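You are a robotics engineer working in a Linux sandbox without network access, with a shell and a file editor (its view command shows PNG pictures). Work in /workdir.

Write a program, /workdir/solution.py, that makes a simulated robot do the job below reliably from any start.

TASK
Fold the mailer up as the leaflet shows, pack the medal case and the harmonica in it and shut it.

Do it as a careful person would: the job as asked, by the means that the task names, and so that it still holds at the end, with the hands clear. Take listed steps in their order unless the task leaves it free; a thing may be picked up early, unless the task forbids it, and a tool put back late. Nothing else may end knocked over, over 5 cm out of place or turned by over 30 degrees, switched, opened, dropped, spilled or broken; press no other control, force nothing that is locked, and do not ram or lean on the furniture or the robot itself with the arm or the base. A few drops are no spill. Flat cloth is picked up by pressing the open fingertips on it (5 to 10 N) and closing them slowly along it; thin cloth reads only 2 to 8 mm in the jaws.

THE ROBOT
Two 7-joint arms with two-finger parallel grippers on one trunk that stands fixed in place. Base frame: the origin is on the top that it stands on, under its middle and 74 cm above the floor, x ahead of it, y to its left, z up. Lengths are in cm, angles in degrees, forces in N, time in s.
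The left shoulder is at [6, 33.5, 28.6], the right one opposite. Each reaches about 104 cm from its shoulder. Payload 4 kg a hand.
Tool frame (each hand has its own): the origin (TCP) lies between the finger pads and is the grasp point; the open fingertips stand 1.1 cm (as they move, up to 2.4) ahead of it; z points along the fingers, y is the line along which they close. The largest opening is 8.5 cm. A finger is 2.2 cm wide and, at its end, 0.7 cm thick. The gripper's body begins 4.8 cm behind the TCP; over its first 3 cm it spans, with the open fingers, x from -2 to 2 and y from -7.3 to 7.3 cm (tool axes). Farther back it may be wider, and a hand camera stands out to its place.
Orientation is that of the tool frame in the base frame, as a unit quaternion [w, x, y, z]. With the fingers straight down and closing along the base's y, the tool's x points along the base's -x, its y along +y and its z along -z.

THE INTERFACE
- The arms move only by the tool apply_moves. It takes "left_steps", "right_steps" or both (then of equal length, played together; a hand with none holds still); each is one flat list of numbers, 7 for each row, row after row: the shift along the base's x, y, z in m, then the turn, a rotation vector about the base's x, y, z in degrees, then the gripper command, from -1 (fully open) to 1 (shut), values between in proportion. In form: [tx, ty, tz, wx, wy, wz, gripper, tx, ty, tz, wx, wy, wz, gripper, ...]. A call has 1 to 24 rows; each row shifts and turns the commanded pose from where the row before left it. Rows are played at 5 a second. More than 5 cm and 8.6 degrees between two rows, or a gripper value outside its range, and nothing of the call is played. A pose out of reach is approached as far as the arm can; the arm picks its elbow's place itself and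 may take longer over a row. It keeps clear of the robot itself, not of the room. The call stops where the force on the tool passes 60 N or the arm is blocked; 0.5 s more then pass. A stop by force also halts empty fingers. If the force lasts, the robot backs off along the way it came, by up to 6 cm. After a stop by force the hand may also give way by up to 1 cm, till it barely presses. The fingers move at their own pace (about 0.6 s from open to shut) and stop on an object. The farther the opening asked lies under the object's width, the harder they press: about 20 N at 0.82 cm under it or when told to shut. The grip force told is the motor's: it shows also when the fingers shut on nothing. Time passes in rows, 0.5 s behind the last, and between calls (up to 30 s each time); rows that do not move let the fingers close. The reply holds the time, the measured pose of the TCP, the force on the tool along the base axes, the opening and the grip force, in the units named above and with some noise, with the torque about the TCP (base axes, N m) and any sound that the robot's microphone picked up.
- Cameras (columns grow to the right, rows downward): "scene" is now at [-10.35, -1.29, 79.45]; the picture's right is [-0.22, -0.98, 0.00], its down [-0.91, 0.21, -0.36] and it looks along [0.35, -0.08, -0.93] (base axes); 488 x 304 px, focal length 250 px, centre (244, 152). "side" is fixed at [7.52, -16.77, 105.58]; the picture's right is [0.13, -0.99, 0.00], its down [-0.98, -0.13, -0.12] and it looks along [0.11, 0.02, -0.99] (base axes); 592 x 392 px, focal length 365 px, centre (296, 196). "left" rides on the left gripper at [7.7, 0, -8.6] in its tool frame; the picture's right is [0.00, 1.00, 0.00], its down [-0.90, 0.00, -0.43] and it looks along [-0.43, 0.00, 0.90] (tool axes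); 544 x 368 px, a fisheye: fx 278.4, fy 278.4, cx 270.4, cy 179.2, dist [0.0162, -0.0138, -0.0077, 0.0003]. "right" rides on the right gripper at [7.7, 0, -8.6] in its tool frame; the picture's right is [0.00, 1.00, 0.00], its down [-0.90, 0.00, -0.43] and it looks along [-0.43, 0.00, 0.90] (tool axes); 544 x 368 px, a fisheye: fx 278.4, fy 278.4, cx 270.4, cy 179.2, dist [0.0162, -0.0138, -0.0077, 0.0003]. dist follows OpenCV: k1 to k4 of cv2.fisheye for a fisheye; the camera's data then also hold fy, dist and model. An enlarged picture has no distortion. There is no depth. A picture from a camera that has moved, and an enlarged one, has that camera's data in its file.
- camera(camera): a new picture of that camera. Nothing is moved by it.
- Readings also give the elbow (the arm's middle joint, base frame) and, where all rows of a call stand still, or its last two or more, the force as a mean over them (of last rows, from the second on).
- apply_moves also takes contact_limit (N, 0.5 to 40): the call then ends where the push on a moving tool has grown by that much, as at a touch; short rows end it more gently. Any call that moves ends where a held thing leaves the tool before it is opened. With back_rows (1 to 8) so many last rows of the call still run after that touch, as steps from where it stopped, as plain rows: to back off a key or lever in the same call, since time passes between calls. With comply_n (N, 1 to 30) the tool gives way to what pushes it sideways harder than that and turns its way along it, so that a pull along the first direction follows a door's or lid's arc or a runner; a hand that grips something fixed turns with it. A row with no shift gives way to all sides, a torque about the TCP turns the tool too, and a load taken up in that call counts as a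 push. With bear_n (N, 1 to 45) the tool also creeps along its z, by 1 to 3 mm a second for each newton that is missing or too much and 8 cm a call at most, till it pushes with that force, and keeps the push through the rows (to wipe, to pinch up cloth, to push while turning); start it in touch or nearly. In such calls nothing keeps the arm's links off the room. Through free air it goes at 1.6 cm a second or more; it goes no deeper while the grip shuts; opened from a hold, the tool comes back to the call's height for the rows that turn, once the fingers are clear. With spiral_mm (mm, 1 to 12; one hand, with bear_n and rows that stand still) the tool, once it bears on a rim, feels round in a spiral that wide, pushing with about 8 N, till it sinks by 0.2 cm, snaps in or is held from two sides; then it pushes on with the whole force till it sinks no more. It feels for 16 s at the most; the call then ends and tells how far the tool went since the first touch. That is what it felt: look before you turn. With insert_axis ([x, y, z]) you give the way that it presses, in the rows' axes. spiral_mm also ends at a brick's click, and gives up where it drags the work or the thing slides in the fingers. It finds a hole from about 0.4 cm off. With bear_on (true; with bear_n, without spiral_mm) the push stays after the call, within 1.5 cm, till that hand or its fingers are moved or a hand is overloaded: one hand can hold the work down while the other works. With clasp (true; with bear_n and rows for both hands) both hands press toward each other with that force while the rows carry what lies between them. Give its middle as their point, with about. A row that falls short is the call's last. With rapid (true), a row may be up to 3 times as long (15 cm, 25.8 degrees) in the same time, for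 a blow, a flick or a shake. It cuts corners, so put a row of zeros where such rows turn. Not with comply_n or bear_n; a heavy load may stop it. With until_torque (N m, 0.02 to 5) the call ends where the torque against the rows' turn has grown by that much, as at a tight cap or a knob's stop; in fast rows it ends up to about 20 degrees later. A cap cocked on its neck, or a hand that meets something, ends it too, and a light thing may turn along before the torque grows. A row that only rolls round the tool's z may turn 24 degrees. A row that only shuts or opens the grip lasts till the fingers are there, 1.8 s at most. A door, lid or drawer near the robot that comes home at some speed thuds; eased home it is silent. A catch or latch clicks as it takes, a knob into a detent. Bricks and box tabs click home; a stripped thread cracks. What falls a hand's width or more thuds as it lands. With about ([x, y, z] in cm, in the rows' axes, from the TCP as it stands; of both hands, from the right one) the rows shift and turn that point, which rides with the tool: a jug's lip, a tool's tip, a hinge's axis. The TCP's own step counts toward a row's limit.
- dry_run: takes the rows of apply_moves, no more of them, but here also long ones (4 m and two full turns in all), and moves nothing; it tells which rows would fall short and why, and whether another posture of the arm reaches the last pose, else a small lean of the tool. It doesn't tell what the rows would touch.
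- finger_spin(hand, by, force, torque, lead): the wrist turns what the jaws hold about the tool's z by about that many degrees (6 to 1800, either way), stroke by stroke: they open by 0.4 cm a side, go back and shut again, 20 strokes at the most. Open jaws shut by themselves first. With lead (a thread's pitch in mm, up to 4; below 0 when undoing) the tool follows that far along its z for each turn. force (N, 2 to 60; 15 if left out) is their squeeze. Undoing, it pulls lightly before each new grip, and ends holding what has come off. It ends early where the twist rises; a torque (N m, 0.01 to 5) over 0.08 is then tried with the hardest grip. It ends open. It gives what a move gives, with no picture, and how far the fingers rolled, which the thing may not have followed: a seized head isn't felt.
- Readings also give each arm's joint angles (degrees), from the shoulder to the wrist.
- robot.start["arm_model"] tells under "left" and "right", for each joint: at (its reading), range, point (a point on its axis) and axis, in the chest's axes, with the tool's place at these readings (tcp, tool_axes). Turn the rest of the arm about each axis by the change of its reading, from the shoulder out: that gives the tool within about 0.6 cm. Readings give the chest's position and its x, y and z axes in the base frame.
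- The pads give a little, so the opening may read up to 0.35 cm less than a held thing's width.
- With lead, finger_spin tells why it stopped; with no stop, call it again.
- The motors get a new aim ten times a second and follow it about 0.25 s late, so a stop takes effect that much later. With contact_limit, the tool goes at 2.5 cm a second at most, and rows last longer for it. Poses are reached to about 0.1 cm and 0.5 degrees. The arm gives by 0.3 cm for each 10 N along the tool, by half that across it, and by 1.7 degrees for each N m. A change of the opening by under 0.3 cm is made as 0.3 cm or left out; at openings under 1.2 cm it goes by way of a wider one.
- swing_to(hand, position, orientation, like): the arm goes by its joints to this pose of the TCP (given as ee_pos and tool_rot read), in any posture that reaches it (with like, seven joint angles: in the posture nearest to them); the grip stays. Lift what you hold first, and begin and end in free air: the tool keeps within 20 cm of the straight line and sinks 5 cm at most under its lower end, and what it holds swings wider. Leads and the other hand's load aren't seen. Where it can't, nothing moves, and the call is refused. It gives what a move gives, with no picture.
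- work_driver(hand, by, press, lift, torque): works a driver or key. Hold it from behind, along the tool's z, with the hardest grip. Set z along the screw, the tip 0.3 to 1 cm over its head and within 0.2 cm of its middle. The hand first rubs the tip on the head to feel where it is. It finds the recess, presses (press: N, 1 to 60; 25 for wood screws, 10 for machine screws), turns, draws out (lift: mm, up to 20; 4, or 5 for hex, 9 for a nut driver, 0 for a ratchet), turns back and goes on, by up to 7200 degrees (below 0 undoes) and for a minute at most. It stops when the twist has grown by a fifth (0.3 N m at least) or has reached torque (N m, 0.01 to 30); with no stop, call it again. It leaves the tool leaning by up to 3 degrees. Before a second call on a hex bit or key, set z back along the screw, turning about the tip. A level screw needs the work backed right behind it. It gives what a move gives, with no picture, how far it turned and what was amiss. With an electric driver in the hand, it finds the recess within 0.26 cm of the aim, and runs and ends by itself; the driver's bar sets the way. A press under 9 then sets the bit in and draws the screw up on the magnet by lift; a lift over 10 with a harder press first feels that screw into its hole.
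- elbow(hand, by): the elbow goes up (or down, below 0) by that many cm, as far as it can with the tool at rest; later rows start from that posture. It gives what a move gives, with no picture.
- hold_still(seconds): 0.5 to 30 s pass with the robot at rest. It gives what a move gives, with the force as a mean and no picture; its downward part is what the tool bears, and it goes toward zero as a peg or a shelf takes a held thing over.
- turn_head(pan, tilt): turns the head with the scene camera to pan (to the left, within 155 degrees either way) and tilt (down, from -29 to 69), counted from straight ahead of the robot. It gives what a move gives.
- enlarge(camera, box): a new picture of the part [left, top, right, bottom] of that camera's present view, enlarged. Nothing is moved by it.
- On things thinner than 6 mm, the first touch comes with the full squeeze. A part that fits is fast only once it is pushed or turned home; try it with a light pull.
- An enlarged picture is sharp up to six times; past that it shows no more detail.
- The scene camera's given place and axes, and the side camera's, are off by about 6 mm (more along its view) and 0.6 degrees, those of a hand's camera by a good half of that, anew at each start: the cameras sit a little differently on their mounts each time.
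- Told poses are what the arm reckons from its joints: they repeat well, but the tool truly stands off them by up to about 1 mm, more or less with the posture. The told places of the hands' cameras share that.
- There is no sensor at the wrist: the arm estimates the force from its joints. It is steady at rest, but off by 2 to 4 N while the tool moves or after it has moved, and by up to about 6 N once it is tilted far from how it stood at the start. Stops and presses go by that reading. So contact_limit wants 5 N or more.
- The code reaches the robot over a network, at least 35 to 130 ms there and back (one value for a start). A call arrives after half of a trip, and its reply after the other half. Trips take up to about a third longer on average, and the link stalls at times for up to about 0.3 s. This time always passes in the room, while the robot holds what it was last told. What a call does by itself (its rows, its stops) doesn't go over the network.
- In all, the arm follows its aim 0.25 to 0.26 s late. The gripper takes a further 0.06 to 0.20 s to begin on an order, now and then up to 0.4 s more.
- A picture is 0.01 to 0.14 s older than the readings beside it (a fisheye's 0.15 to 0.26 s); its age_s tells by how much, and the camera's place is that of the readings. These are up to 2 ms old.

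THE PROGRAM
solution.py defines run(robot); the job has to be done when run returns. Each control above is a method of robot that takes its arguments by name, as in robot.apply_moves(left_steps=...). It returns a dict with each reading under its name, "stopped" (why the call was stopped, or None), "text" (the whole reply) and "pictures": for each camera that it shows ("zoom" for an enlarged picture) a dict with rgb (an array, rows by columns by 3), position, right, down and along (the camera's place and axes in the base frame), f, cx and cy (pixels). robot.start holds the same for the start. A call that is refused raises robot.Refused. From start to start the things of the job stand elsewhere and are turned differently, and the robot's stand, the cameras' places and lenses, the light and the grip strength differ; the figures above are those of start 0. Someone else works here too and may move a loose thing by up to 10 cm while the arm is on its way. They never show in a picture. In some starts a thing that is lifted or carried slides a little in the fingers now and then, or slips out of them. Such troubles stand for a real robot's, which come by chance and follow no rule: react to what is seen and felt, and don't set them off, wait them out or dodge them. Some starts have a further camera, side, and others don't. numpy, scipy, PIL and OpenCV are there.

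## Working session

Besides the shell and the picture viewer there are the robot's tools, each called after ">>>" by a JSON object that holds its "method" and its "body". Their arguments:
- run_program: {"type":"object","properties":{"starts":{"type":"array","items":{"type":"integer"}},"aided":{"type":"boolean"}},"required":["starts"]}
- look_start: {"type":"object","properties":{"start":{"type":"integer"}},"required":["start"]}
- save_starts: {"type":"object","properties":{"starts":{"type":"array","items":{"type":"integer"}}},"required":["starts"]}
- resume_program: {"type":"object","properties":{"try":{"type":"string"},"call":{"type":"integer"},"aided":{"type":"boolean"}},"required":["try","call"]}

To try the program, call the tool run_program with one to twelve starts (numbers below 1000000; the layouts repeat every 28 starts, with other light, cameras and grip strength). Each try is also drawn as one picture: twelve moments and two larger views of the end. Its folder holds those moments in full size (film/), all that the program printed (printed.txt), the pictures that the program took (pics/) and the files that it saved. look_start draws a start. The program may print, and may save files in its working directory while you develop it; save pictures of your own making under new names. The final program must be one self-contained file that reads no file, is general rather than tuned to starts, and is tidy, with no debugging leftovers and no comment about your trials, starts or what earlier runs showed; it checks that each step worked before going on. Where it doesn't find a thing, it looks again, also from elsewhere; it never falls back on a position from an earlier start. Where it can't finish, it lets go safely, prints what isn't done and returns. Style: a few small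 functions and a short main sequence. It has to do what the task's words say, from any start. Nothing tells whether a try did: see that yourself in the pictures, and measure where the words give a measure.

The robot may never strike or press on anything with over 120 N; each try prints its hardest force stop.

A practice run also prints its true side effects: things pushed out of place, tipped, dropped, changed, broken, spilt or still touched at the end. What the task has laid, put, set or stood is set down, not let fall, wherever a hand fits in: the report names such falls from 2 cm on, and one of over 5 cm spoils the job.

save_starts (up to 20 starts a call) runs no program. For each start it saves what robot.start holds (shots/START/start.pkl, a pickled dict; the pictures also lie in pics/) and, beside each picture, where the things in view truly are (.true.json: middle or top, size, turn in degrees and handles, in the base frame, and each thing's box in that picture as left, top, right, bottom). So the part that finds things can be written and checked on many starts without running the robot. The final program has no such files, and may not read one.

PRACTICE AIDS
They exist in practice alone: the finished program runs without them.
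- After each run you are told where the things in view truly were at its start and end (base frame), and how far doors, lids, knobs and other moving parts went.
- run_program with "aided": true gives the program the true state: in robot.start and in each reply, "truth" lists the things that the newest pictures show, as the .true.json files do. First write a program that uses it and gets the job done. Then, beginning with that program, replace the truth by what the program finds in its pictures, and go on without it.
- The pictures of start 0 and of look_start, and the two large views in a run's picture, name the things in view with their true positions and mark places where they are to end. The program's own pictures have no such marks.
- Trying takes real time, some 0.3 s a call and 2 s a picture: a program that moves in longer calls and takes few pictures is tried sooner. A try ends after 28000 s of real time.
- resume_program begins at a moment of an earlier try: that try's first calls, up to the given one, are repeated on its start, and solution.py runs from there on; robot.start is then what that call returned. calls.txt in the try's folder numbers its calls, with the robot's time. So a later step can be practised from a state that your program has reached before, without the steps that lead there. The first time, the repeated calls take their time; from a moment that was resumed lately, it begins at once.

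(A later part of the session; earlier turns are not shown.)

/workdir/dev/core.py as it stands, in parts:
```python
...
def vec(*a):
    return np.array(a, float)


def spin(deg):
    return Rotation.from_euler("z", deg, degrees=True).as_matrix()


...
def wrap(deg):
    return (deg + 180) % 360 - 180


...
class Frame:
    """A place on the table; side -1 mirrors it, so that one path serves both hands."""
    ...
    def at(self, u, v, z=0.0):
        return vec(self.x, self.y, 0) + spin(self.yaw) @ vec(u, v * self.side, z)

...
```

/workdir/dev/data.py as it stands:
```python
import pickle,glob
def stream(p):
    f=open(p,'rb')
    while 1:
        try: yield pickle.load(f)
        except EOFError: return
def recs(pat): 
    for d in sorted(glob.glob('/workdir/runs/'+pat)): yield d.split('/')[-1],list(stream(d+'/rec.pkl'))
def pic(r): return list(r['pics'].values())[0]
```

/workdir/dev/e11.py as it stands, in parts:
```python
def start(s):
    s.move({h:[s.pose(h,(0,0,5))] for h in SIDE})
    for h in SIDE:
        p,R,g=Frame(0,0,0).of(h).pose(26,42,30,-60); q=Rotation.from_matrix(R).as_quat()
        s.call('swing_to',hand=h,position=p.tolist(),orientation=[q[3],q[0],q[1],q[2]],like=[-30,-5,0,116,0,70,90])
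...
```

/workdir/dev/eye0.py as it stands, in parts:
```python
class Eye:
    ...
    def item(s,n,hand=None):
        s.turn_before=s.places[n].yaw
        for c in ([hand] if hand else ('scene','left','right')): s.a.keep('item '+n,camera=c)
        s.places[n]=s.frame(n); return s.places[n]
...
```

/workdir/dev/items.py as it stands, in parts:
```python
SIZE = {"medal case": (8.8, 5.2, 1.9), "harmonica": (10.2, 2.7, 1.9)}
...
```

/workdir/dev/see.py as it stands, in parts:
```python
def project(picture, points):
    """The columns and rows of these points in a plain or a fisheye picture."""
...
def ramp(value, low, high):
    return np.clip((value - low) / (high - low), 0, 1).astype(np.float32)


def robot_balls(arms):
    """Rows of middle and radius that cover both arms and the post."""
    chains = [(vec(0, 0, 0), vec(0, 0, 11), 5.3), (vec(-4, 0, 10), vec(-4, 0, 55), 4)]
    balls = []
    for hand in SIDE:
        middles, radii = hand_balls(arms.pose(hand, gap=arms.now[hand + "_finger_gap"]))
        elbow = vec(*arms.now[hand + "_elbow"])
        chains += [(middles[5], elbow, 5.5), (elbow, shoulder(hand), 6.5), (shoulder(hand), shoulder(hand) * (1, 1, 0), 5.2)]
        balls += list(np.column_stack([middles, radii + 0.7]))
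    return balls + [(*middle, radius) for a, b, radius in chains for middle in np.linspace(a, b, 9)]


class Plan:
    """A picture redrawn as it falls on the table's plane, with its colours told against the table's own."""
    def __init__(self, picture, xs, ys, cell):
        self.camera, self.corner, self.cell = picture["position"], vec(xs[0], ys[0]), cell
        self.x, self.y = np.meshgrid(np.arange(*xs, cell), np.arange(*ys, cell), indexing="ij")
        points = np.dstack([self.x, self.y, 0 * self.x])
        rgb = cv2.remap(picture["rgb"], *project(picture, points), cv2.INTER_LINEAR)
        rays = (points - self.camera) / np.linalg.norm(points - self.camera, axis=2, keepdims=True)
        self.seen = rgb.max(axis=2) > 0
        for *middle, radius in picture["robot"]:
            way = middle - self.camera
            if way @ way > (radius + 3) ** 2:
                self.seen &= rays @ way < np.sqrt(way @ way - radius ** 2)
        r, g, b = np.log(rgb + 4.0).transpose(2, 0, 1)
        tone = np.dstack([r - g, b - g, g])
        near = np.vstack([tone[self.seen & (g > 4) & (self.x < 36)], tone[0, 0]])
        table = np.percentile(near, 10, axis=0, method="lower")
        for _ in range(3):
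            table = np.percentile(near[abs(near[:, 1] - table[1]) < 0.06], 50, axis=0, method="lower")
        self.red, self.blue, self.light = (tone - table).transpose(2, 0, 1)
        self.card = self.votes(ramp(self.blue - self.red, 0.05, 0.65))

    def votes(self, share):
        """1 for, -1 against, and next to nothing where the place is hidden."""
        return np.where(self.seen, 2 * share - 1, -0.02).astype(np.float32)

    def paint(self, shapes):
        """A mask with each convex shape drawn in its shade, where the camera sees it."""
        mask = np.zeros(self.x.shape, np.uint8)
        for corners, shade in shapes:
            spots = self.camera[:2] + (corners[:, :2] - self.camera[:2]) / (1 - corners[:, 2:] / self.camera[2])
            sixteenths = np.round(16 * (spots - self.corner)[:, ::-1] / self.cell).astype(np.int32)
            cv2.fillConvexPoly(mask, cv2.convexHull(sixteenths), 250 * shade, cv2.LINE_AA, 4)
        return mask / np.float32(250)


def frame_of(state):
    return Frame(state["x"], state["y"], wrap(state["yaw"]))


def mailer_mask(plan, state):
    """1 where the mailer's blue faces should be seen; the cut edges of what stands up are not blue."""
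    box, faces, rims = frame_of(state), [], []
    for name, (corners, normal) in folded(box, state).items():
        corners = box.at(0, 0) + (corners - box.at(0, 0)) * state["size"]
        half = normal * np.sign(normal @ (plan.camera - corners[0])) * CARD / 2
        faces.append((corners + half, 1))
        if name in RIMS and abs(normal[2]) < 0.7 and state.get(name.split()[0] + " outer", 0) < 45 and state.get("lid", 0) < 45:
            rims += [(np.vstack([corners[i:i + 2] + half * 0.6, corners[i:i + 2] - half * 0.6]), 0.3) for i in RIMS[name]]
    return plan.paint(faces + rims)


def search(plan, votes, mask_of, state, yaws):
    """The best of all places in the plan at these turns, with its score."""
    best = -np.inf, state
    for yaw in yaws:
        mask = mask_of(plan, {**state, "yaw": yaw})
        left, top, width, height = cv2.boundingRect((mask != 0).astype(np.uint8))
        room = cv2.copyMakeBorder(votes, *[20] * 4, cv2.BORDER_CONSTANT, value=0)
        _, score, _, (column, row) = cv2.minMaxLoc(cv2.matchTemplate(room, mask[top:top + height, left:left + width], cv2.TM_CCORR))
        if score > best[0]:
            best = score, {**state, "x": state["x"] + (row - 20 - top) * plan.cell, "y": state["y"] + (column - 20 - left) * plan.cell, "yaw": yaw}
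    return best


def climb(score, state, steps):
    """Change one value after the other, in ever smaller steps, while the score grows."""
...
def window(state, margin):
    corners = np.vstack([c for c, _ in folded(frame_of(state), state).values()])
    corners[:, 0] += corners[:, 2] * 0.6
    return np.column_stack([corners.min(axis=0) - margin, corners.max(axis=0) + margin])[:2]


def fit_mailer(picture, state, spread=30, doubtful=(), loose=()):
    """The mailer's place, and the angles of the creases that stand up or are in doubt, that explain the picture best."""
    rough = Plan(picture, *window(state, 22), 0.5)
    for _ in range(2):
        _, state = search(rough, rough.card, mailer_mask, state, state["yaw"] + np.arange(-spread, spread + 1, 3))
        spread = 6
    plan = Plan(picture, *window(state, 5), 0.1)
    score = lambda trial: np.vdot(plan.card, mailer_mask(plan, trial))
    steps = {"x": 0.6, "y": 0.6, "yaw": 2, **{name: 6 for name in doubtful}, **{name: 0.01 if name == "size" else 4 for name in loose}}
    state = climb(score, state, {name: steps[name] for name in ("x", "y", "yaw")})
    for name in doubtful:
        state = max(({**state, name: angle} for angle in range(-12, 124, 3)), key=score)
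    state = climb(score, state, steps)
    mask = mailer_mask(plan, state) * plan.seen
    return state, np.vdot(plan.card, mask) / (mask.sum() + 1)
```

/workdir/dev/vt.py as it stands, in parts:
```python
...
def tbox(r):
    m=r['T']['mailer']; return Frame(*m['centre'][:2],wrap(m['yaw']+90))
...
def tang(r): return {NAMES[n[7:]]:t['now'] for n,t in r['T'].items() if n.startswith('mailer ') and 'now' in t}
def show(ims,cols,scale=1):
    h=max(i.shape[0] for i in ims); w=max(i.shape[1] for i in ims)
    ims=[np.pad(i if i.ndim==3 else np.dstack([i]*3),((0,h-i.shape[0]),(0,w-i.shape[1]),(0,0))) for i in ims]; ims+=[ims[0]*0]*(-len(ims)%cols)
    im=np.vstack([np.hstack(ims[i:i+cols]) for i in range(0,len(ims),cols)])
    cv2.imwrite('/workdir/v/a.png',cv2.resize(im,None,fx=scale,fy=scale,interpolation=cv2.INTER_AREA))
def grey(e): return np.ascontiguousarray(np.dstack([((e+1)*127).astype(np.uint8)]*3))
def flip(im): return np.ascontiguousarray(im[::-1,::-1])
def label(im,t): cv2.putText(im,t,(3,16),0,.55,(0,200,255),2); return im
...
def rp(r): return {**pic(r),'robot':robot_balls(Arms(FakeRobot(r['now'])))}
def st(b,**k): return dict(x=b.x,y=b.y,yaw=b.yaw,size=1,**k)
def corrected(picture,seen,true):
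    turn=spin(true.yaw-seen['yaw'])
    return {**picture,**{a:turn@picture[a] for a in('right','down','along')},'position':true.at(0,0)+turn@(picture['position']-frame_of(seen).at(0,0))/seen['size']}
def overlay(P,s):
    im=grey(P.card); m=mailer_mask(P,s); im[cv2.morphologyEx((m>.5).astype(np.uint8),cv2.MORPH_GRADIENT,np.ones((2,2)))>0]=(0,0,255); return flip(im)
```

View /workdir/v/a.png

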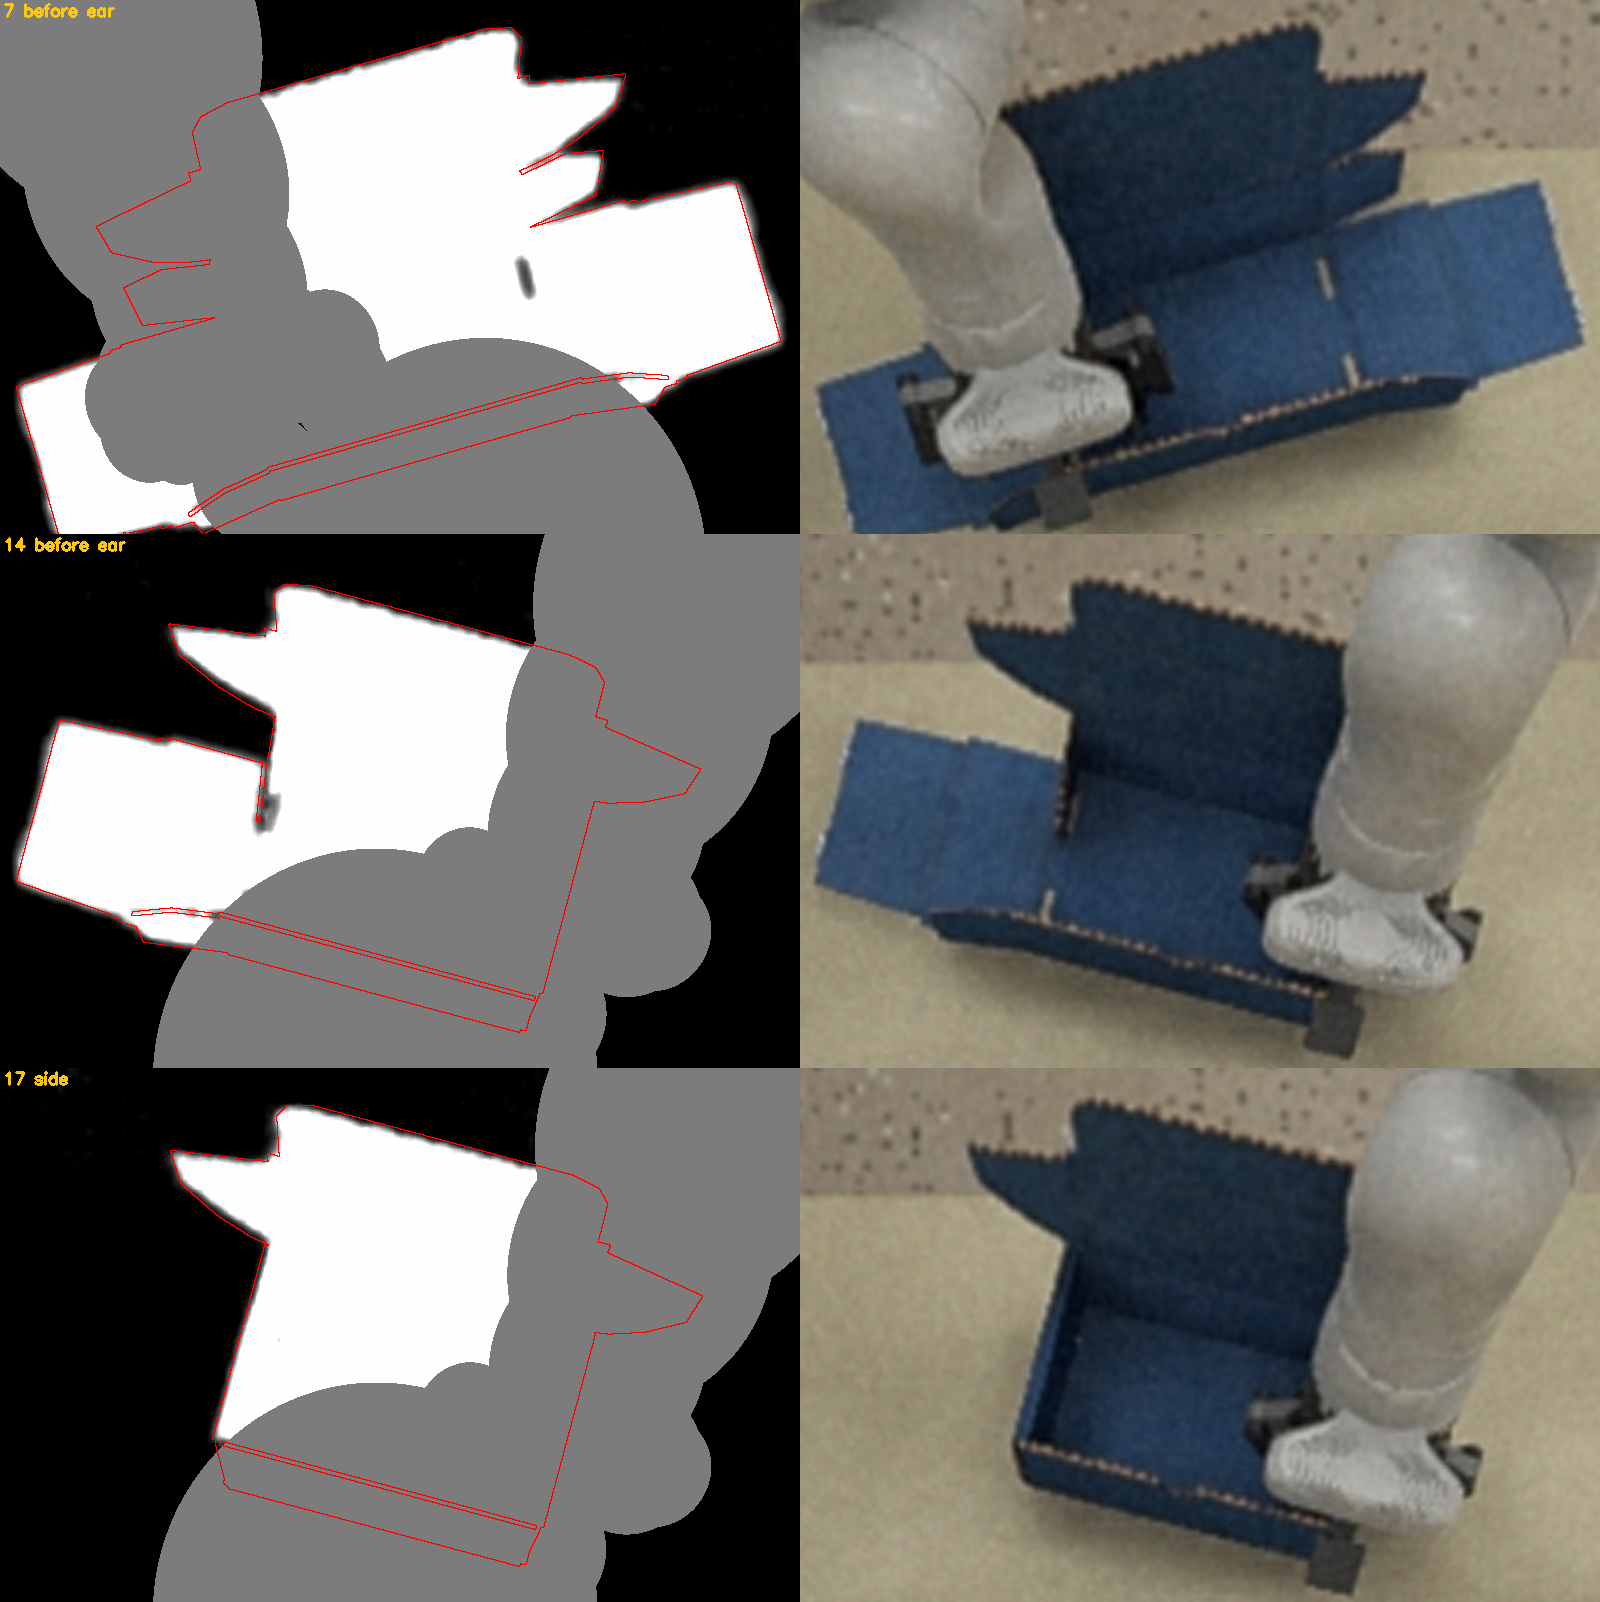

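```bash
cd /workdir && python - <<'E'
s=open('dev/see.py').read()
s=s.replace("(vec(-4, 0, 10), vec(-4, 0, 55), 4)","(vec(1, 0, 10), vec(-13, 0, 62), 3.5)")
s=s.replace('''        self.card = self.votes(ramp(self.blue - self.red, 0.05, 0.65))
''','''
    def card(self):
        """The votes for blue faces, and those for cut edges, which show as thin lines of less blue."""
        blueness = (self.blue - self.red).astype(np.float32)
        lines = cv2.morphologyEx(blueness, cv2.MORPH_BLACKHAT, np.ones([int(1 / self.cell) | 1] * 2))
        return np.dstack([self.votes(ramp(blueness, 0.05, 0.65)), self.seen * (2 * ramp(lines, 0.1, 0.5) - 0.2)]).astype(np.float32)
''')
s=s.replace('''        """A mask with each convex shape drawn in its shade, where the camera sees it."""''','''        """A mask of these convex shapes, where the camera sees them."""''').replace("for corners, shade in shapes","for corners in shapes").replace("250 * shade","250")
s=s.replace("faces.append((corners + half, 1))","faces.append(corners + half)").replace("[(np.vstack([corners[i:i + 2] + half * 0.6, corners[i:i + 2] - half * 0.6]), 0.3) for","[np.vstack([corners[i:i + 2] + half / 2, corners[i:i + 2] - half / 2]) for").replace("return plan.paint(faces + rims)","return np.dstack([plan.paint(faces), plan.paint(rims)])")
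s=s.replace('''    """1 where the mailer's blue faces should be seen; the cut edges of what stands up are not blue."""''','''    """Where the mailer's blue faces should be seen, and where the cut edges of what stands up."""''')
s=s.replace("cv2.boundingRect((mask != 0).astype(np.uint8))","cv2.boundingRect(mask.any(axis=2).astype(np.uint8))")
s=s.replace("search(rough, rough.card, ","search(rough, rough.card() * np.float32((1, 0)), ")
s=s.replace("    score = lambda trial: np.vdot(plan.card, mailer_mask(plan, trial))","    votes = plan.card()\n    score = lambda trial: np.vdot(votes, mailer_mask(plan, trial))")
s=s.replace("mask = mailer_mask(plan, state) * plan.seen\n    return state, np.vdot(plan.card, mask)","mask = mailer_mask(plan, state)[..., 0] * plan.seen\n    return state, np.vdot(votes[..., 0], mask)")
open('dev/see.py','w').write(s)
v=open('dev/vt.py').read()
v=v.replace("im=grey(P.card); m=mailer_mask(P,s);","c=P.card(); im=grey(c[...,0]); im[...,1]=np.clip(im[...,1]-c[...,1]*120,0,255); m=mailer_mask(P,s); m=m[...,0]-m[...,1];")
open('dev/vt.py','w').write(v)
E
cat > /tmp/ip.py <<'E'
exec(open('/workdir/dev/vt.py').read())
ims=[]
for pat in ('081*','086_start0'):
  for name,R in recs(pat):
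    Z=[r for r in R if pic(r)['f']>300 and pic(r).get('model') is None]
    cal=None
    for i,r in enumerate(Z):
        b=tbox(r); A=tang(r); t0=time.time()
        if max(map(abs,A.values()))<3:
            cal=fit_mailer(rp(r),st(b),9,loose=['size'])[0],b; continue
        p=corrected(rp(r),*cal)
        nom={k:(0 if abs(v)<15 else 90 if v>70 else 25 if 'inner' in k else 45) for k,v in A.items()}
        loose=[k for k in('front','back','lid') if abs(A[k])>3]
        doubt=[k for k in A if 'ear' in k and A['back']>40 and A[k.split()[0]+' outer']<30 and k.startswith('right' if b.yaw>0 else 'left')]+[k for k in A if 'inner' in k and 10<A[k]<40]
        for k in doubt: nom[k]=45
        s,q=fit_mailer(p,st(Frame(b.x+2,b.y-3,b.yaw+7),**nom),12,doubt,loose)
        e=spin(-b.yaw)@(frame_of(s).at(0,0)-b.at(0,0))
        print(name[:3],i,f"{r['tag']:10} du{e[0]:5.2f} dv{e[1]:5.2f} dy{wrap(s['yaw']-b.yaw):5.1f} q{q:.2f}",*[f"{k.replace('right ','R').replace('left ','L')}={s[k]:.0f}/{A[k]:.0f}" for k in loose+doubt],round(time.time()-t0,1))
        if name[:3]=='081' and i in(7,10,11,13,17,20): ims.append(label(overlay(Plan(p,(b.x-12,b.x+22),(b.y-26,b.y+26),.1),s),f"{i} {r['tag']}"))
show(ims[:9],3)
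E
python /tmp/ip.py | cut -c1-900
```

```text
081 3 carried    du 0.01 dv 0.04 dy  0.4 q0.97 front=45/45 1.0
081 4 held       du 0.01 dv 0.04 dy  0.4 q0.97 front=45/45 1.0
081 5 front      du 0.06 dv-0.06 dy  0.5 q0.95 front=85/86 1.2
081 6 walls      du 0.06 dv 0.10 dy  0.0 q0.91 front=84/86 back=95/88 lid=2/11 Rfront ear=-6/-8 Rback ear=-14/-10 2.6
081 7 before ear du 0.11 dv-0.03 dy  0.2 q0.90 front=84/86 back=96/87 lid=0/11 Rfront ear=-7/-8 Rback ear=-13/-10 2.4
081 8 before ear du 0.06 dv 0.06 dy  0.0 q0.89 front=84/86 back=95/88 lid=0/9 Rfront ear=-7/-8 Rback ear=96/93 2.3
081 9 ears       du 0.05 dv 0.06 dy  0.1 q0.89 front=85/87 back=94/88 lid=1/9 Rfront ear=95/92 Rback ear=95/93 2.6
081 10 prised     du 0.15 dv 0.12 dy  0.1 q0.89 front=85/86 back=94/88 lid=1/9 Rfront ear=96/92 Rback ear=94/93 Rinner=19/25 3.3
081 11 side       du 0.23 dv 0.14 dy  0.9 q0.91 front=85/88 back=94/88 lid=2/9 1.4
081 12 box        du 0.25 dv 0.12 dy  0.9 q0.91 front=86/88 back=95/88 lid=0/9 1.6
081 13 before ear du-0.03 dv 0.06 dy -0.4 q0.91 front=87/88 back=95/88 lid=0/9 Lfront ear=-6/-8 Lback ear=-14/-10 2.3
081 14 before ear du 0.30 dv 0.04 dy  0.4 q0.91 front=85/88 back=94/91 lid=5/7 Lfront ear=-6/-8 Lback ear=98/95 2.0
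081 15 ears       du-0.27 dv-0.04 dy -1.1 q0.86 front=94/91 back=99/91 lid=-3/7 Lfront ear=98/96 Lback ear=97/95 2.7
081 16 prised     du-0.12 dv 0.01 dy -0.8 q0.89 front=92/91 back=94/91 lid=4/7 Lfront ear=99/96 Lback ear=99/95 Linner=15/21 3.5
081 17 side       du 0.31 dv-0.01 dy -1.0 q0.92 front=87/91 back=94/90 lid=3/7 1.2
081 18 box        du 0.31 dv 0.07 dy  0.1 q0.88 front=88/91 back=99/90 lid=-3/8 1.3
081 19 box        du 0.35 dv 0.07 dy  0.9 q0.69 front=138/91 back=99/90 lid=-4/8 1.7
081 20 packed     du 0.30 dv 0.07 dy  0.5 q0.70 front=89/91 back=90/89 lid=7/7 1.5
081 21 held       du 0.20 dv 0.06 dy -0.4 q0.67 front=90/91 back=92/89 lid=5/7 1.5
086 4 carried    du 0.01 dv 0.01 dy -0.5 q0.97 front=48/46 1.1
086 5 held       du 0.03 dv 0.02 dy -0.5 q0.97 front=48/46 1.2
086 6 front      du 0.01 dv 0.03 dy -0.8 q0.95 front=85/86 1.7
086 7 walls      du 0.08 dv 0.01 dy -0.3 q0.92 front=85/85 back=96/87 lid=1/12 Rfront ear=-3/-5 Rback ear=-12/-9 2.3
086 8 before ear du 0.12 dv 0.01 dy -0.0 q0.93 front=83/85 back=94/87 lid=4/12 Rfront ear=-3/-5 Rback ear=-11/-9 2.2
086 9 before ear du 0.01 dv 0.07 dy -0.1 q0.91 front=85/85 back=96/87 lid=-4/9 Rfront ear=-2/-5 Rback ear=94/94 2.9
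086 10 ears       du 0.19 dv-0.02 dy  0.3 q0.92 front=84/86 back=96/87 lid=-3/9 Rfront ear=93/92 Rback ear=94/94 2.3
086 11 prised     du 0.19 dv-0.02 dy  0.1 q0.92 front=84/86 back=96/87 lid=-3/9 Rfront ear=93/92 Rback ear=95/94 Rinner=20/26 2.9
```

```bash
cd /workdir && python - <<'E'
s=open('dev/see.py').read()
a=s.index('    def card(self)'); b=s.index('    def votes')
s=s[:a]+'''    def card(self):
        """The votes for blue faces, light or dark, and those for cut edges, which show as thin lines of less blue."""
        blueness, width = self.blue - self.red, int(1 / self.cell) | 1
        amount, sure = np.exp(self.light) * (np.exp(self.blue) - np.exp(self.red)), 1.0 * (blueness > 0.6)
        near = cv2.blur(sure, (width, width))
        share = ramp(amount * near / (cv2.blur(amount * sure, (width, width)) + 1e-6), 0.1, 0.9)
        lines = cv2.morphologyEx(blueness, cv2.MORPH_BLACKHAT, np.ones((width, width)))
        return np.dstack([self.votes(np.maximum(share, near == 1)), self.seen * (2 * ramp(lines, 0.1, 0.5) - 0.2)]).astype(np.float32)

'''+s[b:]
open('dev/see.py','w').write(s)
E
sed -i "s/loose=\[k for k in('front','back','lid') if abs(A\[k\])>3\]/loose=[k for k in('front','back') if abs(A[k])>3]; nom['lid']=9*(A['back']>40)/" /tmp/ip.py; python /tmp/ip.py | cut -c1-900
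```

```text
081 3 carried    du 0.00 dv 0.01 dy  0.4 q0.97 front=45/45 1.3
081 4 held       du-0.02 dv 0.05 dy  0.4 q0.97 front=45/45 0.9
081 5 front      du-0.01 dv-0.04 dy  0.5 q0.95 front=85/86 1.0
081 6 walls      du 0.07 dv 0.10 dy  0.0 q0.93 front=84/86 back=90/88 Rfront ear=-7/-8 Rback ear=-12/-10 1.6
081 7 before ear du 0.02 dv 0.04 dy  0.0 q0.92 front=97/86 back=89/87 Rfront ear=-11/-8 Rback ear=-10/-10 1.8
081 8 before ear du-0.07 dv 0.03 dy  0.0 q0.91 front=99/86 back=89/88 Rfront ear=-9/-8 Rback ear=96/93 2.1
081 9 ears       du-0.06 dv 0.06 dy  0.0 q0.91 front=99/87 back=88/88 Rfront ear=94/92 Rback ear=95/93 1.7
081 10 prised     du 0.01 dv 0.12 dy  0.1 q0.91 front=85/86 back=88/88 Rfront ear=95/92 Rback ear=95/93 Rinner=21/25 2.2
081 11 side       du 0.20 dv 0.10 dy  0.4 q0.92 front=85/88 back=89/88 0.9
081 12 box        du 0.28 dv 0.11 dy  0.4 q0.93 front=84/88 back=90/88 0.9
081 13 before ear du 0.25 dv 0.15 dy  0.8 q0.92 front=85/88 back=90/88 Lfront ear=-4/-8 Lback ear=-8/-10 1.7
081 14 before ear du-0.14 dv 0.07 dy -0.5 q0.90 front=88/88 back=90/91 Lfront ear=-6/-8 Lback ear=99/95 1.7
081 15 ears       du 0.00 dv-0.01 dy  0.3 q0.90 front=91/91 back=90/91 Lfront ear=98/96 Lback ear=99/95 1.5
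081 16 prised     du-0.08 dv 0.02 dy -0.1 q0.90 front=90/91 back=90/91 Lfront ear=99/96 Lback ear=99/95 Linner=20/21 2.3
081 17 side       du 0.24 dv 0.01 dy -0.0 q0.92 front=87/91 back=90/90 0.9
081 18 box        du 0.24 dv 0.07 dy  0.6 q0.91 front=88/91 back=90/90 0.8
081 19 box        du 0.20 dv 0.07 dy  0.6 q0.72 front=89/91 back=90/90 0.8
081 20 packed     du 0.39 dv 0.07 dy  0.5 q0.68 front=87/91 back=90/89 0.9
081 21 held       du 0.28 dv 0.10 dy  0.4 q0.63 front=88/91 back=90/89 1.1
086 4 carried    du 0.01 dv 0.01 dy -0.5 q0.97 front=48/46 1.1
086 5 held       du-0.01 dv 0.03 dy -0.5 q0.97 front=48/46 1.2
086 6 front      du 0.01 dv-0.00 dy -0.6 q0.94 front=85/86 1.2
086 7 walls      du 0.01 dv 0.03 dy -0.3 q0.93 front=84/85 back=90/87 Rfront ear=-1/-5 Rback ear=-11/-9 2.1
086 8 before ear du 0.03 dv-0.01 dy -0.1 q0.93 front=85/85 back=90/87 Rfront ear=-3/-5 Rback ear=-11/-9 1.7
086 9 before ear du 0.01 dv-0.00 dy -0.2 q0.93 front=85/85 back=87/87 Rfront ear=-2/-5 Rback ear=95/94 1.7
086 10 ears       du 0.07 dv-0.06 dy  0.0 q0.93 front=85/86 back=87/87 Rfront ear=94/92 Rback ear=96/94 1.8
086 11 prised     du 0.09 dv-0.03 dy  0.0 q0.93 front=85/86 back=87/87 Rfront ear=93/92 Rback ear=94/94 Rinner=25/26 2.2
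```

```bash
cd /workdir && cat > /tmp/m.py <<'E'
exec(open('/workdir/dev/vt.py').read())
ims=[]
for name,R in recs('081*'):
    Z=[r for r in R if pic(r)['f']>300 and pic(r).get('model') is None]
    cal=fit_mailer(rp(Z[1]),st(tbox(Z[1])),9,loose=['size'])[0],tbox(Z[1])
    for i in (8,20):
        r=Z[i]; b=tbox(r); A=tang(r); p=corrected(rp(r),*cal)
        P=Plan(p,(b.x-9,b.x+8),(b.y-16,b.y+13),.04)
        ims.append(label(overlay(P,st(b,**A)),f"{i} {r['tag']}"))
        ims.append(flip(cv2.remap(p['rgb'],*project(p,np.dstack([P.x,P.y,0*P.x])),cv2.INTER_CUBIC)[:,:,::-1]))
show(ims[:6],2)
E
python /tmp/m.py | cut -c1-900
```

```text
(no output)
```

View /workdir/v/a.png

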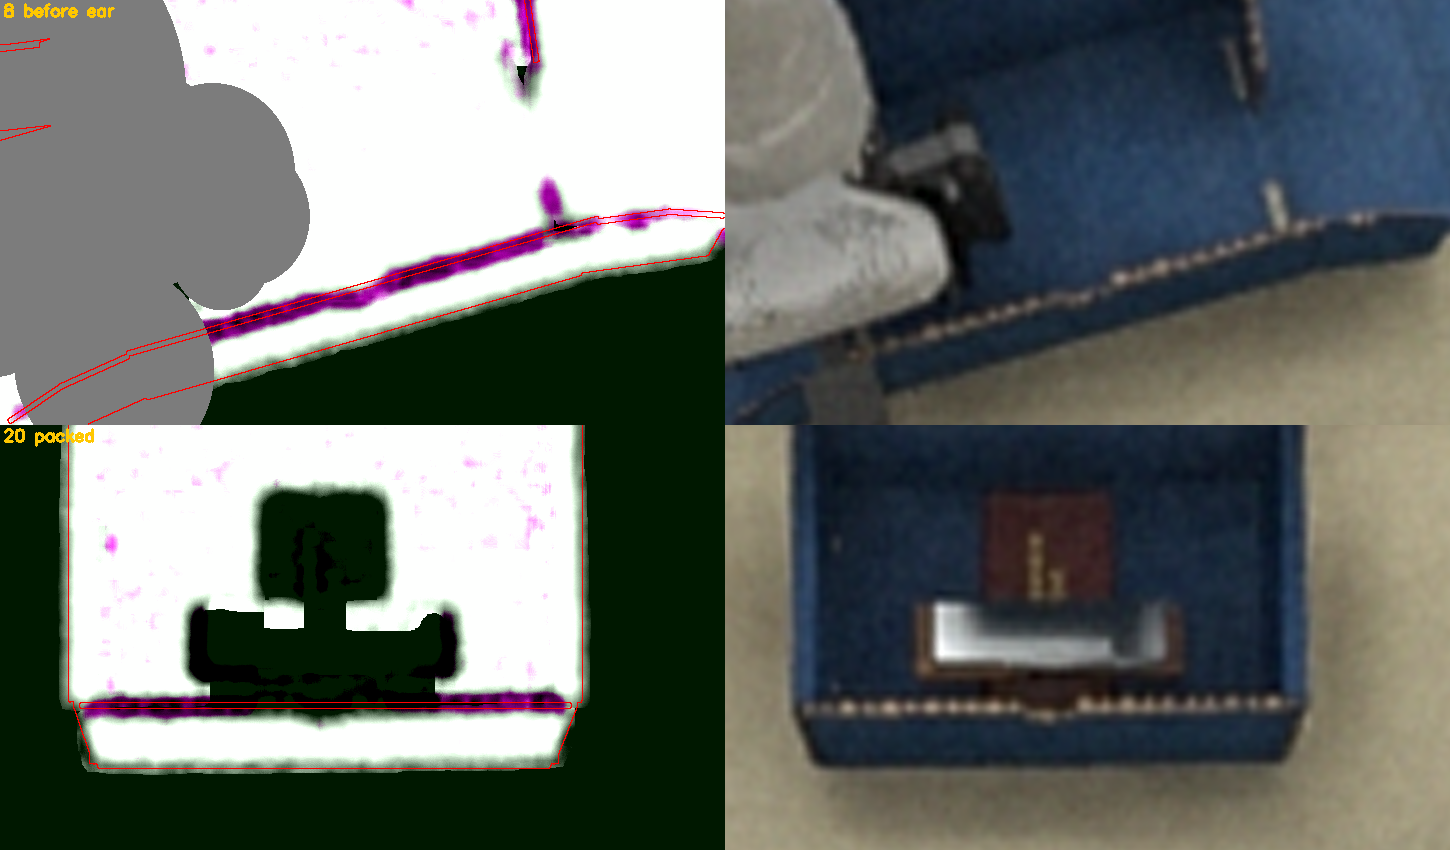

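```bash
cd /workdir && python - <<'E'
s=open('dev/see.py').read()
s=s.replace("        return mask / np.float32(250)","        return cv2.erode(mask, None) / np.float32(250)")
s=s.replace("corners[i:i + 2] + half / 2, corners[i:i + 2] - half / 2","corners[i:i + 2] + 1.3 * half, corners[i:i + 2] - 1.3 * half")
a=s.index('def fit_mailer')
s=s[:a]+'''def fit_mailer(picture, state, spread=30, creases=None, size=False):
    """The mailer's place, and each crease's angle within its range, that explain the picture best; and how well they do."""
    rough, creases = Plan(picture, *window(state, 22), 0.5), creases or {}
    for turns in np.arange(-spread, spread + 1, 3), (-3, -1.5, 0, 1.5, 3):
        _, state = search(rough, rough.card() * np.float32((1, 0)), mailer_mask, state, np.add(turns, state["yaw"]))
    plan = Plan(picture, *window(state, 5), 0.1)
    votes, steps = plan.card(), {"x": 0.6, "y": 0.6, "yaw": 2, **({"size": 0.01} if size else {})}

    def score(trial):
        return np.vdot(votes, mailer_mask(plan, trial))

    for _ in range(2):
        state = climb(score, state, steps)
        for name, (low, high) in creases.items():
            state = max(({**state, name: angle} for angle in range(low, high + 1, 3)), key=score)
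    state = climb(score, state, {**steps, **dict.fromkeys(creases, 3)})
    mask = mailer_mask(plan, state)[..., 0] * plan.seen
    return state, np.vdot(votes[..., 0], mask) / (mask.sum() + 1)
'''
open('dev/see.py','w').write(s)
E
sed -i "s/loose=\['size'\]/size=True/; s/,12,doubt,loose)/,12,{**{k:(20,120) for k in loose},**{k:(-15,120) for k in doubt}})/" /tmp/ip.py; python /tmp/ip.py | cut -c1-900
```

```text
081 3 carried    du-0.08 dv-0.01 dy  0.4 q0.97 front=45/45 1.6
081 4 held       du-0.11 dv 0.03 dy  0.4 q0.97 front=46/45 1.5
081 5 front      du-0.14 dv-0.08 dy  0.5 q0.95 front=86/86 1.4
081 6 walls      du-0.21 dv 0.10 dy  0.0 q0.92 front=86/86 back=89/88 Rfront ear=-5/-8 Rback ear=-14/-10 3.8
081 7 before ear du-0.06 dv-0.05 dy  0.2 q0.92 front=85/86 back=89/87 Rfront ear=-10/-8 Rback ear=-9/-10 2.7
081 8 before ear du-0.07 dv 0.02 dy  0.1 q0.92 front=84/86 back=89/88 Rfront ear=-8/-8 Rback ear=96/93 2.7
081 9 ears       du-0.04 dv-0.02 dy  0.0 q0.91 front=86/87 back=89/88 Rfront ear=98/92 Rback ear=97/93 2.8
081 10 prised     du 0.06 dv 0.07 dy  0.0 q0.92 front=84/86 back=89/88 Rfront ear=97/92 Rback ear=97/93 Rinner=21/25 3.1
081 11 side       du-0.02 dv 0.04 dy  0.1 q0.92 front=87/88 back=89/88 1.6
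081 12 box        du 0.05 dv 0.03 dy  0.1 q0.93 front=86/88 back=89/88 1.5
081 13 before ear du 0.01 dv 0.17 dy  0.3 q0.93 front=86/88 back=89/88 Lfront ear=-6/-8 Lback ear=-8/-10 2.9
081 14 before ear du-0.07 dv 0.11 dy  0.2 q0.91 front=88/88 back=90/91 Lfront ear=-6/-8 Lback ear=101/95 2.4
081 15 ears       du-0.06 dv 0.10 dy  0.2 q0.90 front=92/91 back=90/91 Lfront ear=101/96 Lback ear=101/95 2.4
081 16 prised     du-0.16 dv 0.02 dy -0.1 q0.91 front=90/91 back=90/91 Lfront ear=100/96 Lback ear=100/95 Linner=22/21 3.0
081 17 side       du 0.03 dv 0.08 dy  0.1 q0.91 front=90/91 back=89/90 1.4
081 18 box        du-0.10 dv 0.07 dy  0.0 q0.90 front=90/91 back=89/90 1.3
081 19 box        du 0.05 dv 0.07 dy  0.7 q0.72 front=90/91 back=90/90 1.4
081 20 packed     du 0.05 dv 0.07 dy  0.4 q0.68 front=90/91 back=89/89 1.4
081 21 held       du 0.01 dv 0.11 dy  0.0 q0.63 front=90/91 back=89/89 1.5
086 4 carried    du-0.07 dv 0.02 dy -0.5 q0.97 front=48/46 1.5
086 5 held       du-0.13 dv 0.08 dy -0.7 q0.97 front=49/46 1.6
086 6 front      du-0.12 dv-0.00 dy -0.8 q0.95 front=86/86 1.5
086 7 walls      du-0.05 dv-0.02 dy -0.4 q0.94 front=85/85 back=90/87 Rfront ear=-2/-5 Rback ear=-12/-9 2.8
086 8 before ear du-0.01 dv-0.04 dy -0.2 q0.94 front=84/85 back=90/87 Rfront ear=-2/-5 Rback ear=-10/-9 2.7
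086 9 before ear du 0.02 dv-0.09 dy -0.1 q0.94 front=84/85 back=88/87 Rfront ear=-3/-5 Rback ear=96/94 2.7
086 10 ears       du-0.07 dv-0.06 dy  0.0 q0.93 front=86/86 back=87/87 Rfront ear=94/92 Rback ear=96/94 2.9
086 11 prised     du-0.03 dv-0.11 dy -0.2 q0.93 front=86/86 back=87/87 Rfront ear=95/92 Rback ear=97/94 Rinner=30/26 3.5
```

```bash
cd /workdir && python - <<'E'
s=open('dev/see.py').read()
s=s.replace('''    def votes(self, share):''','''    def item(self, name):
        """The votes for the case's dark red, or for the harmonica's metal and its wooden comb."""
        if name == "medal case":
            return self.votes(ramp(self.red, 0.08, 0.3) * ramp(self.red, 0.85, 0.65) * ramp(self.blue, -0.15, -0.03))[..., None]
        metal = ramp(self.blue, 0.03, 0.1) * ramp(self.blue - self.red, 0.6, 0.4)
        return self.votes(np.maximum(metal, ramp(self.red, 0.08, 0.3) * ramp(self.light, -0.2, -0.5)))[..., None]

    def votes(self, share):''')
s+='''

def item_mask(plan, state):
    """The item's outline counts for it, and a band round it against it."""
    def block(margin):
        length, width, height = SIZE[state["name"]]
        corners = itertools.product((-length / 2 - margin, length / 2 + margin), (-width / 2 - margin, width / 2 + margin), (0, height))
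        return plan.paint([np.array([frame_of(state).at(u, v, z + state["z"]) for u, v, z in corners])])

    inside, band = block(0), block(1.6) - block(0)
    return (inside / (inside.sum() + 1) - band / (band.sum() + 1))[..., None] / 2


def fit_item(picture, name, xs, ys, z=0.0):
    """The best place for the item within these bounds, and a score that is 1 for a plain sight of it."""
    rough, state = Plan(picture, xs, ys, 0.4), {"name": name, "x": np.mean(xs), "y": np.mean(ys), "z": z}
    _, state = search(rough, rough.item(name), item_mask, state, range(0, 180, 10))
    plan = Plan(picture, state["x"] + vec(-14, 14), state["y"] + vec(-14, 14), 0.12)
    votes = plan.item(name)

    def score(trial):
        return np.vdot(votes, item_mask(plan, trial))

    state = climb(score, state, {"x": 1, "y": 1, "yaw": 8})
    return frame_of(state), score(state)
'''
open('dev/see.py','w').write(s)
E
cat > /tmp/it.py <<'E'
exec(open('/workdir/dev/vt.py').read())
ims=[]
for name,R in recs('088*'):
    for n in SIZE:
        t=R[-1]['T'][n]; c=t['centre']; out=f"{name[9:]:4}{n[:4]} ({c[0]:3.0f},{c[1]:3.0f})"
        for r in R[:3]:
            f,q=fit_item(rp(r),n,(-12,40),(-72,72)); d=np.hypot(f.x-c[0],f.y-c[1])
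            out+=f" | {q:.2f} "+(f"{d:3.1f} {wrap(2*(f.yaw-t['yaw']))/2:4.0f}  " if d<4 else f"X({f.x:3.0f},{f.y:3.0f})")
        r=[x for x in R if x['tag']=='hover '+n][0]
        f,q=fit_item(rp(r),n,c[0]+vec(-16,18),c[1]+vec(-19,15)); e=spin(-t['yaw'])@vec(f.x-c[0],f.y-c[1],0)
        print(out,f"|| {q:.2f} {e[0]:5.2f} {e[1]:5.2f} {wrap(2*(f.yaw-t['yaw']))/2:4.1f}")
E
time python /tmp/it.py
```

```text
118 meda (  7,-11) | 0.78 1.0    0   | 0.26 X(  7, 37) | 0.48 X(  7,-63) || 0.80  0.45 -0.02  0.0
118 harm (  2, 56) | 0.61 1.5   -4   | 0.65 0.3   -3   | 0.38 X( -7,-44) || 0.70 -0.90 -0.08  1.0
149 meda ( 18, 29) | 0.76 0.7    3   | 0.61 0.3    2   | 0.26 X(  7,-37) || 0.66 -0.08 -0.04  1.2
149 harm ( 17,-35) | 0.68 0.7    3   | 0.44 X( 19, 30) | 0.74 0.3   -3   || 0.54 -0.40 -0.38  0.1
179 meda ( 11, 17) | 0.78 0.4   -1   | 0.52 1.5   -9   | 0.26 X(  7,-37) || 0.87 -0.11  0.18  0.5
179 harm (  5,-48) | 0.51 X( 11, 15) | 0.43 X( 10, 18) | 0.68 0.4    0   || 0.71  0.48 -0.07  0.6
209 meda ( 16,  8) | 0.75 1.1    0   | 0.26 X(  7, 37) | 0.26 X(  7,-37) || 0.79  0.81 -0.05  1.0
209 harm ( 18,-38) | 0.64 0.9    0   | 0.18 X( 20, 70) | 0.76 0.2   -1   || 0.69 -0.89 -0.08  0.0
241 meda (  8,-23) | 0.76 0.5    0   | 0.26 X(  7, 37) | 0.35 0.2    4   || 0.88 -0.13  0.26  0.5
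241 harm ( 25, 41) | 0.56 1.1   -1   | 0.22 X(  7, 37) | 0.35 X(  8,-21) || 0.73  0.50 -0.07  0.0
270 meda ( 16, -7) | 0.75 1.2   -0   | 0.26 X(  7, 37) | 0.50 X(  6,-63) || 0.80  0.22  0.52  1.4
270 harm ( 16, 59) | 0.47 X( 15, -6) | 0.77 0.2    2   | 0.37 X( -7,-65) || 0.74  0.75 -0.00 -0.5
302 meda ( 14,-18) | 0.77 1.0    1   | 0.26 X(  7, 37) | 0.60 0.8    5   || 0.84  0.16 -0.10  0.0
302 harm ( -0, 54) | 0.52 1.0   -1   | 0.65 0.6    3   | 0.51 X( 14,-19) || 0.60  0.50 -0.33  0.4
332 meda ( 29,-12) | 0.70 1.9    4   | 0.26 X(  7, 37) | 0.49 X(  6,-64) || 0.88 -0.51 -0.08  0.0
332 harm ( 16, 59) | 0.48 X( 26,-13) | 0.77 0.7    1   | 0.38 X( -7,-44) || 0.71  0.39 -0.35 -1.0
362 meda ( 19,-50) | 0.26 X(  5, 31) | 0.26 X(  7, 37) | 0.79 0.3    0   || 0.87 -0.23  0.04  0.5
362 harm ( 17, 27) | 0.78 0.8   -0   | 0.40 X(  1, 41) | 0.55 X( 19,-51) || 0.63  0.33  0.25 -0.5
391 meda (  4,-18) | 0.79 0.8    1   | 0.26 X(  7, 37) | 0.26 X(  7,-37) || 0.87  0.02  0.00  0.0
391 harm ( 29, 53) | 0.48 X(  4,-17) | 0.22 X(  8, 38) | 0.30 X( -0,-32) || 0.69  0.52 -0.08  0.0
58  meda ( 23, 13) | 0.75 0.4   -2   | 0.26 X(  7, 37) | 0.26 X(  7,-37) || 0.77  0.57 -0.20 -2.0
58  harm ( 21,-47) | 0.47 X( 22, 13) | 0.22 X(  7, 37) | 0.63 0.3   -1   || 0.79  0.51 -0.16 -0.5
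88  meda ( 20,-16) | 0.75 0.8   -2   | 0.26 X(  7, 37) | 0.49 X(  6,-64) || 0.84  0.23  0.51  0.5
88  harm ( 25, 52) | 0.48 X( 22,-14) | 0.24 X(  8, 38) | 0.40 X( -7,-44) || 0.73  0.09  0.84 -2.0
real	0m20.717s
user	0m20.093s
sys	0m0.763s
```

```bash
cd /workdir && cat runs/088_start241/log.txt | cut -c1-330; python - <<'E'
import pickle,numpy as np
s=pickle.load(open('shots/19/start.pkl','rb'))
m=s['arm_model']['right']
for k in m: print(k,np.round(m[k],1).tolist() if k!='names' else m[k])
E
cat > /tmp/m.py <<'E'
exec(open('/workdir/dev/vt.py').read())
ims=[]
for name,R in recs('088_start241'):
    for r in R:
        if r['tag']!='zoom' and pic(r).get('model'): ims.append(pic(r)['rgb'][:,:,::-1])
show(ims,3)
E
python /tmp/m.py
```

```text
#25 t=54 r[12.5, -26.4, 14.1] F[1, 2, 2] g8.2 j-13,22,-40,136,2,59,144 sw16 e21,-37,68 right hand OOR: row 12 (row 12: the arm would meet the robot's body; short by 1.9 cm and 7.0 degrees)
at [-48.2, 23.1, 18.8, 79.2, -7.4, 78.9, -113.0]
range [[-175.0, 175.0], [-126.0, 126.0], [-175.0, 175.0], [2.0, 145.0], [-175.0, 175.0], [-117.0, 117.0], [-175.0, 175.0]]
point [[6.0, -33.0, -12.8], [5.6, -33.4, 0.0], [10.6, -39.9, 19.4], [16.7, -45.8, 38.6], [25.3, -64.4, 34.5], [29.4, -74.0, 32.5], [29.4, -74.0, 15.8]]
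axis [[0.0, 0.0, 1.0], [0.7, 0.7, 0.0], [-0.3, 0.3, -0.9], [0.9, 0.4, -0.1], [-0.4, 0.9, 0.2], [0.9, 0.4, 0.0], [-0.0, 0.0, 1.0]]Traceback (most recent call last):
  File "<stdin>", line 4, in <module>
    return _wrapfunc(a, 'round', decimals=decimals, out=out)
    return _wrapit(obj, method, *args, **kwds)
    result = getattr(arr, method)(*args, **kwds)
numpy._core._exceptions._UFuncOutputCastingError: Cannot cast ufunc 'multiply' output from dtype('float64') to dtype('bool') with casting rule 'same_kind'
```

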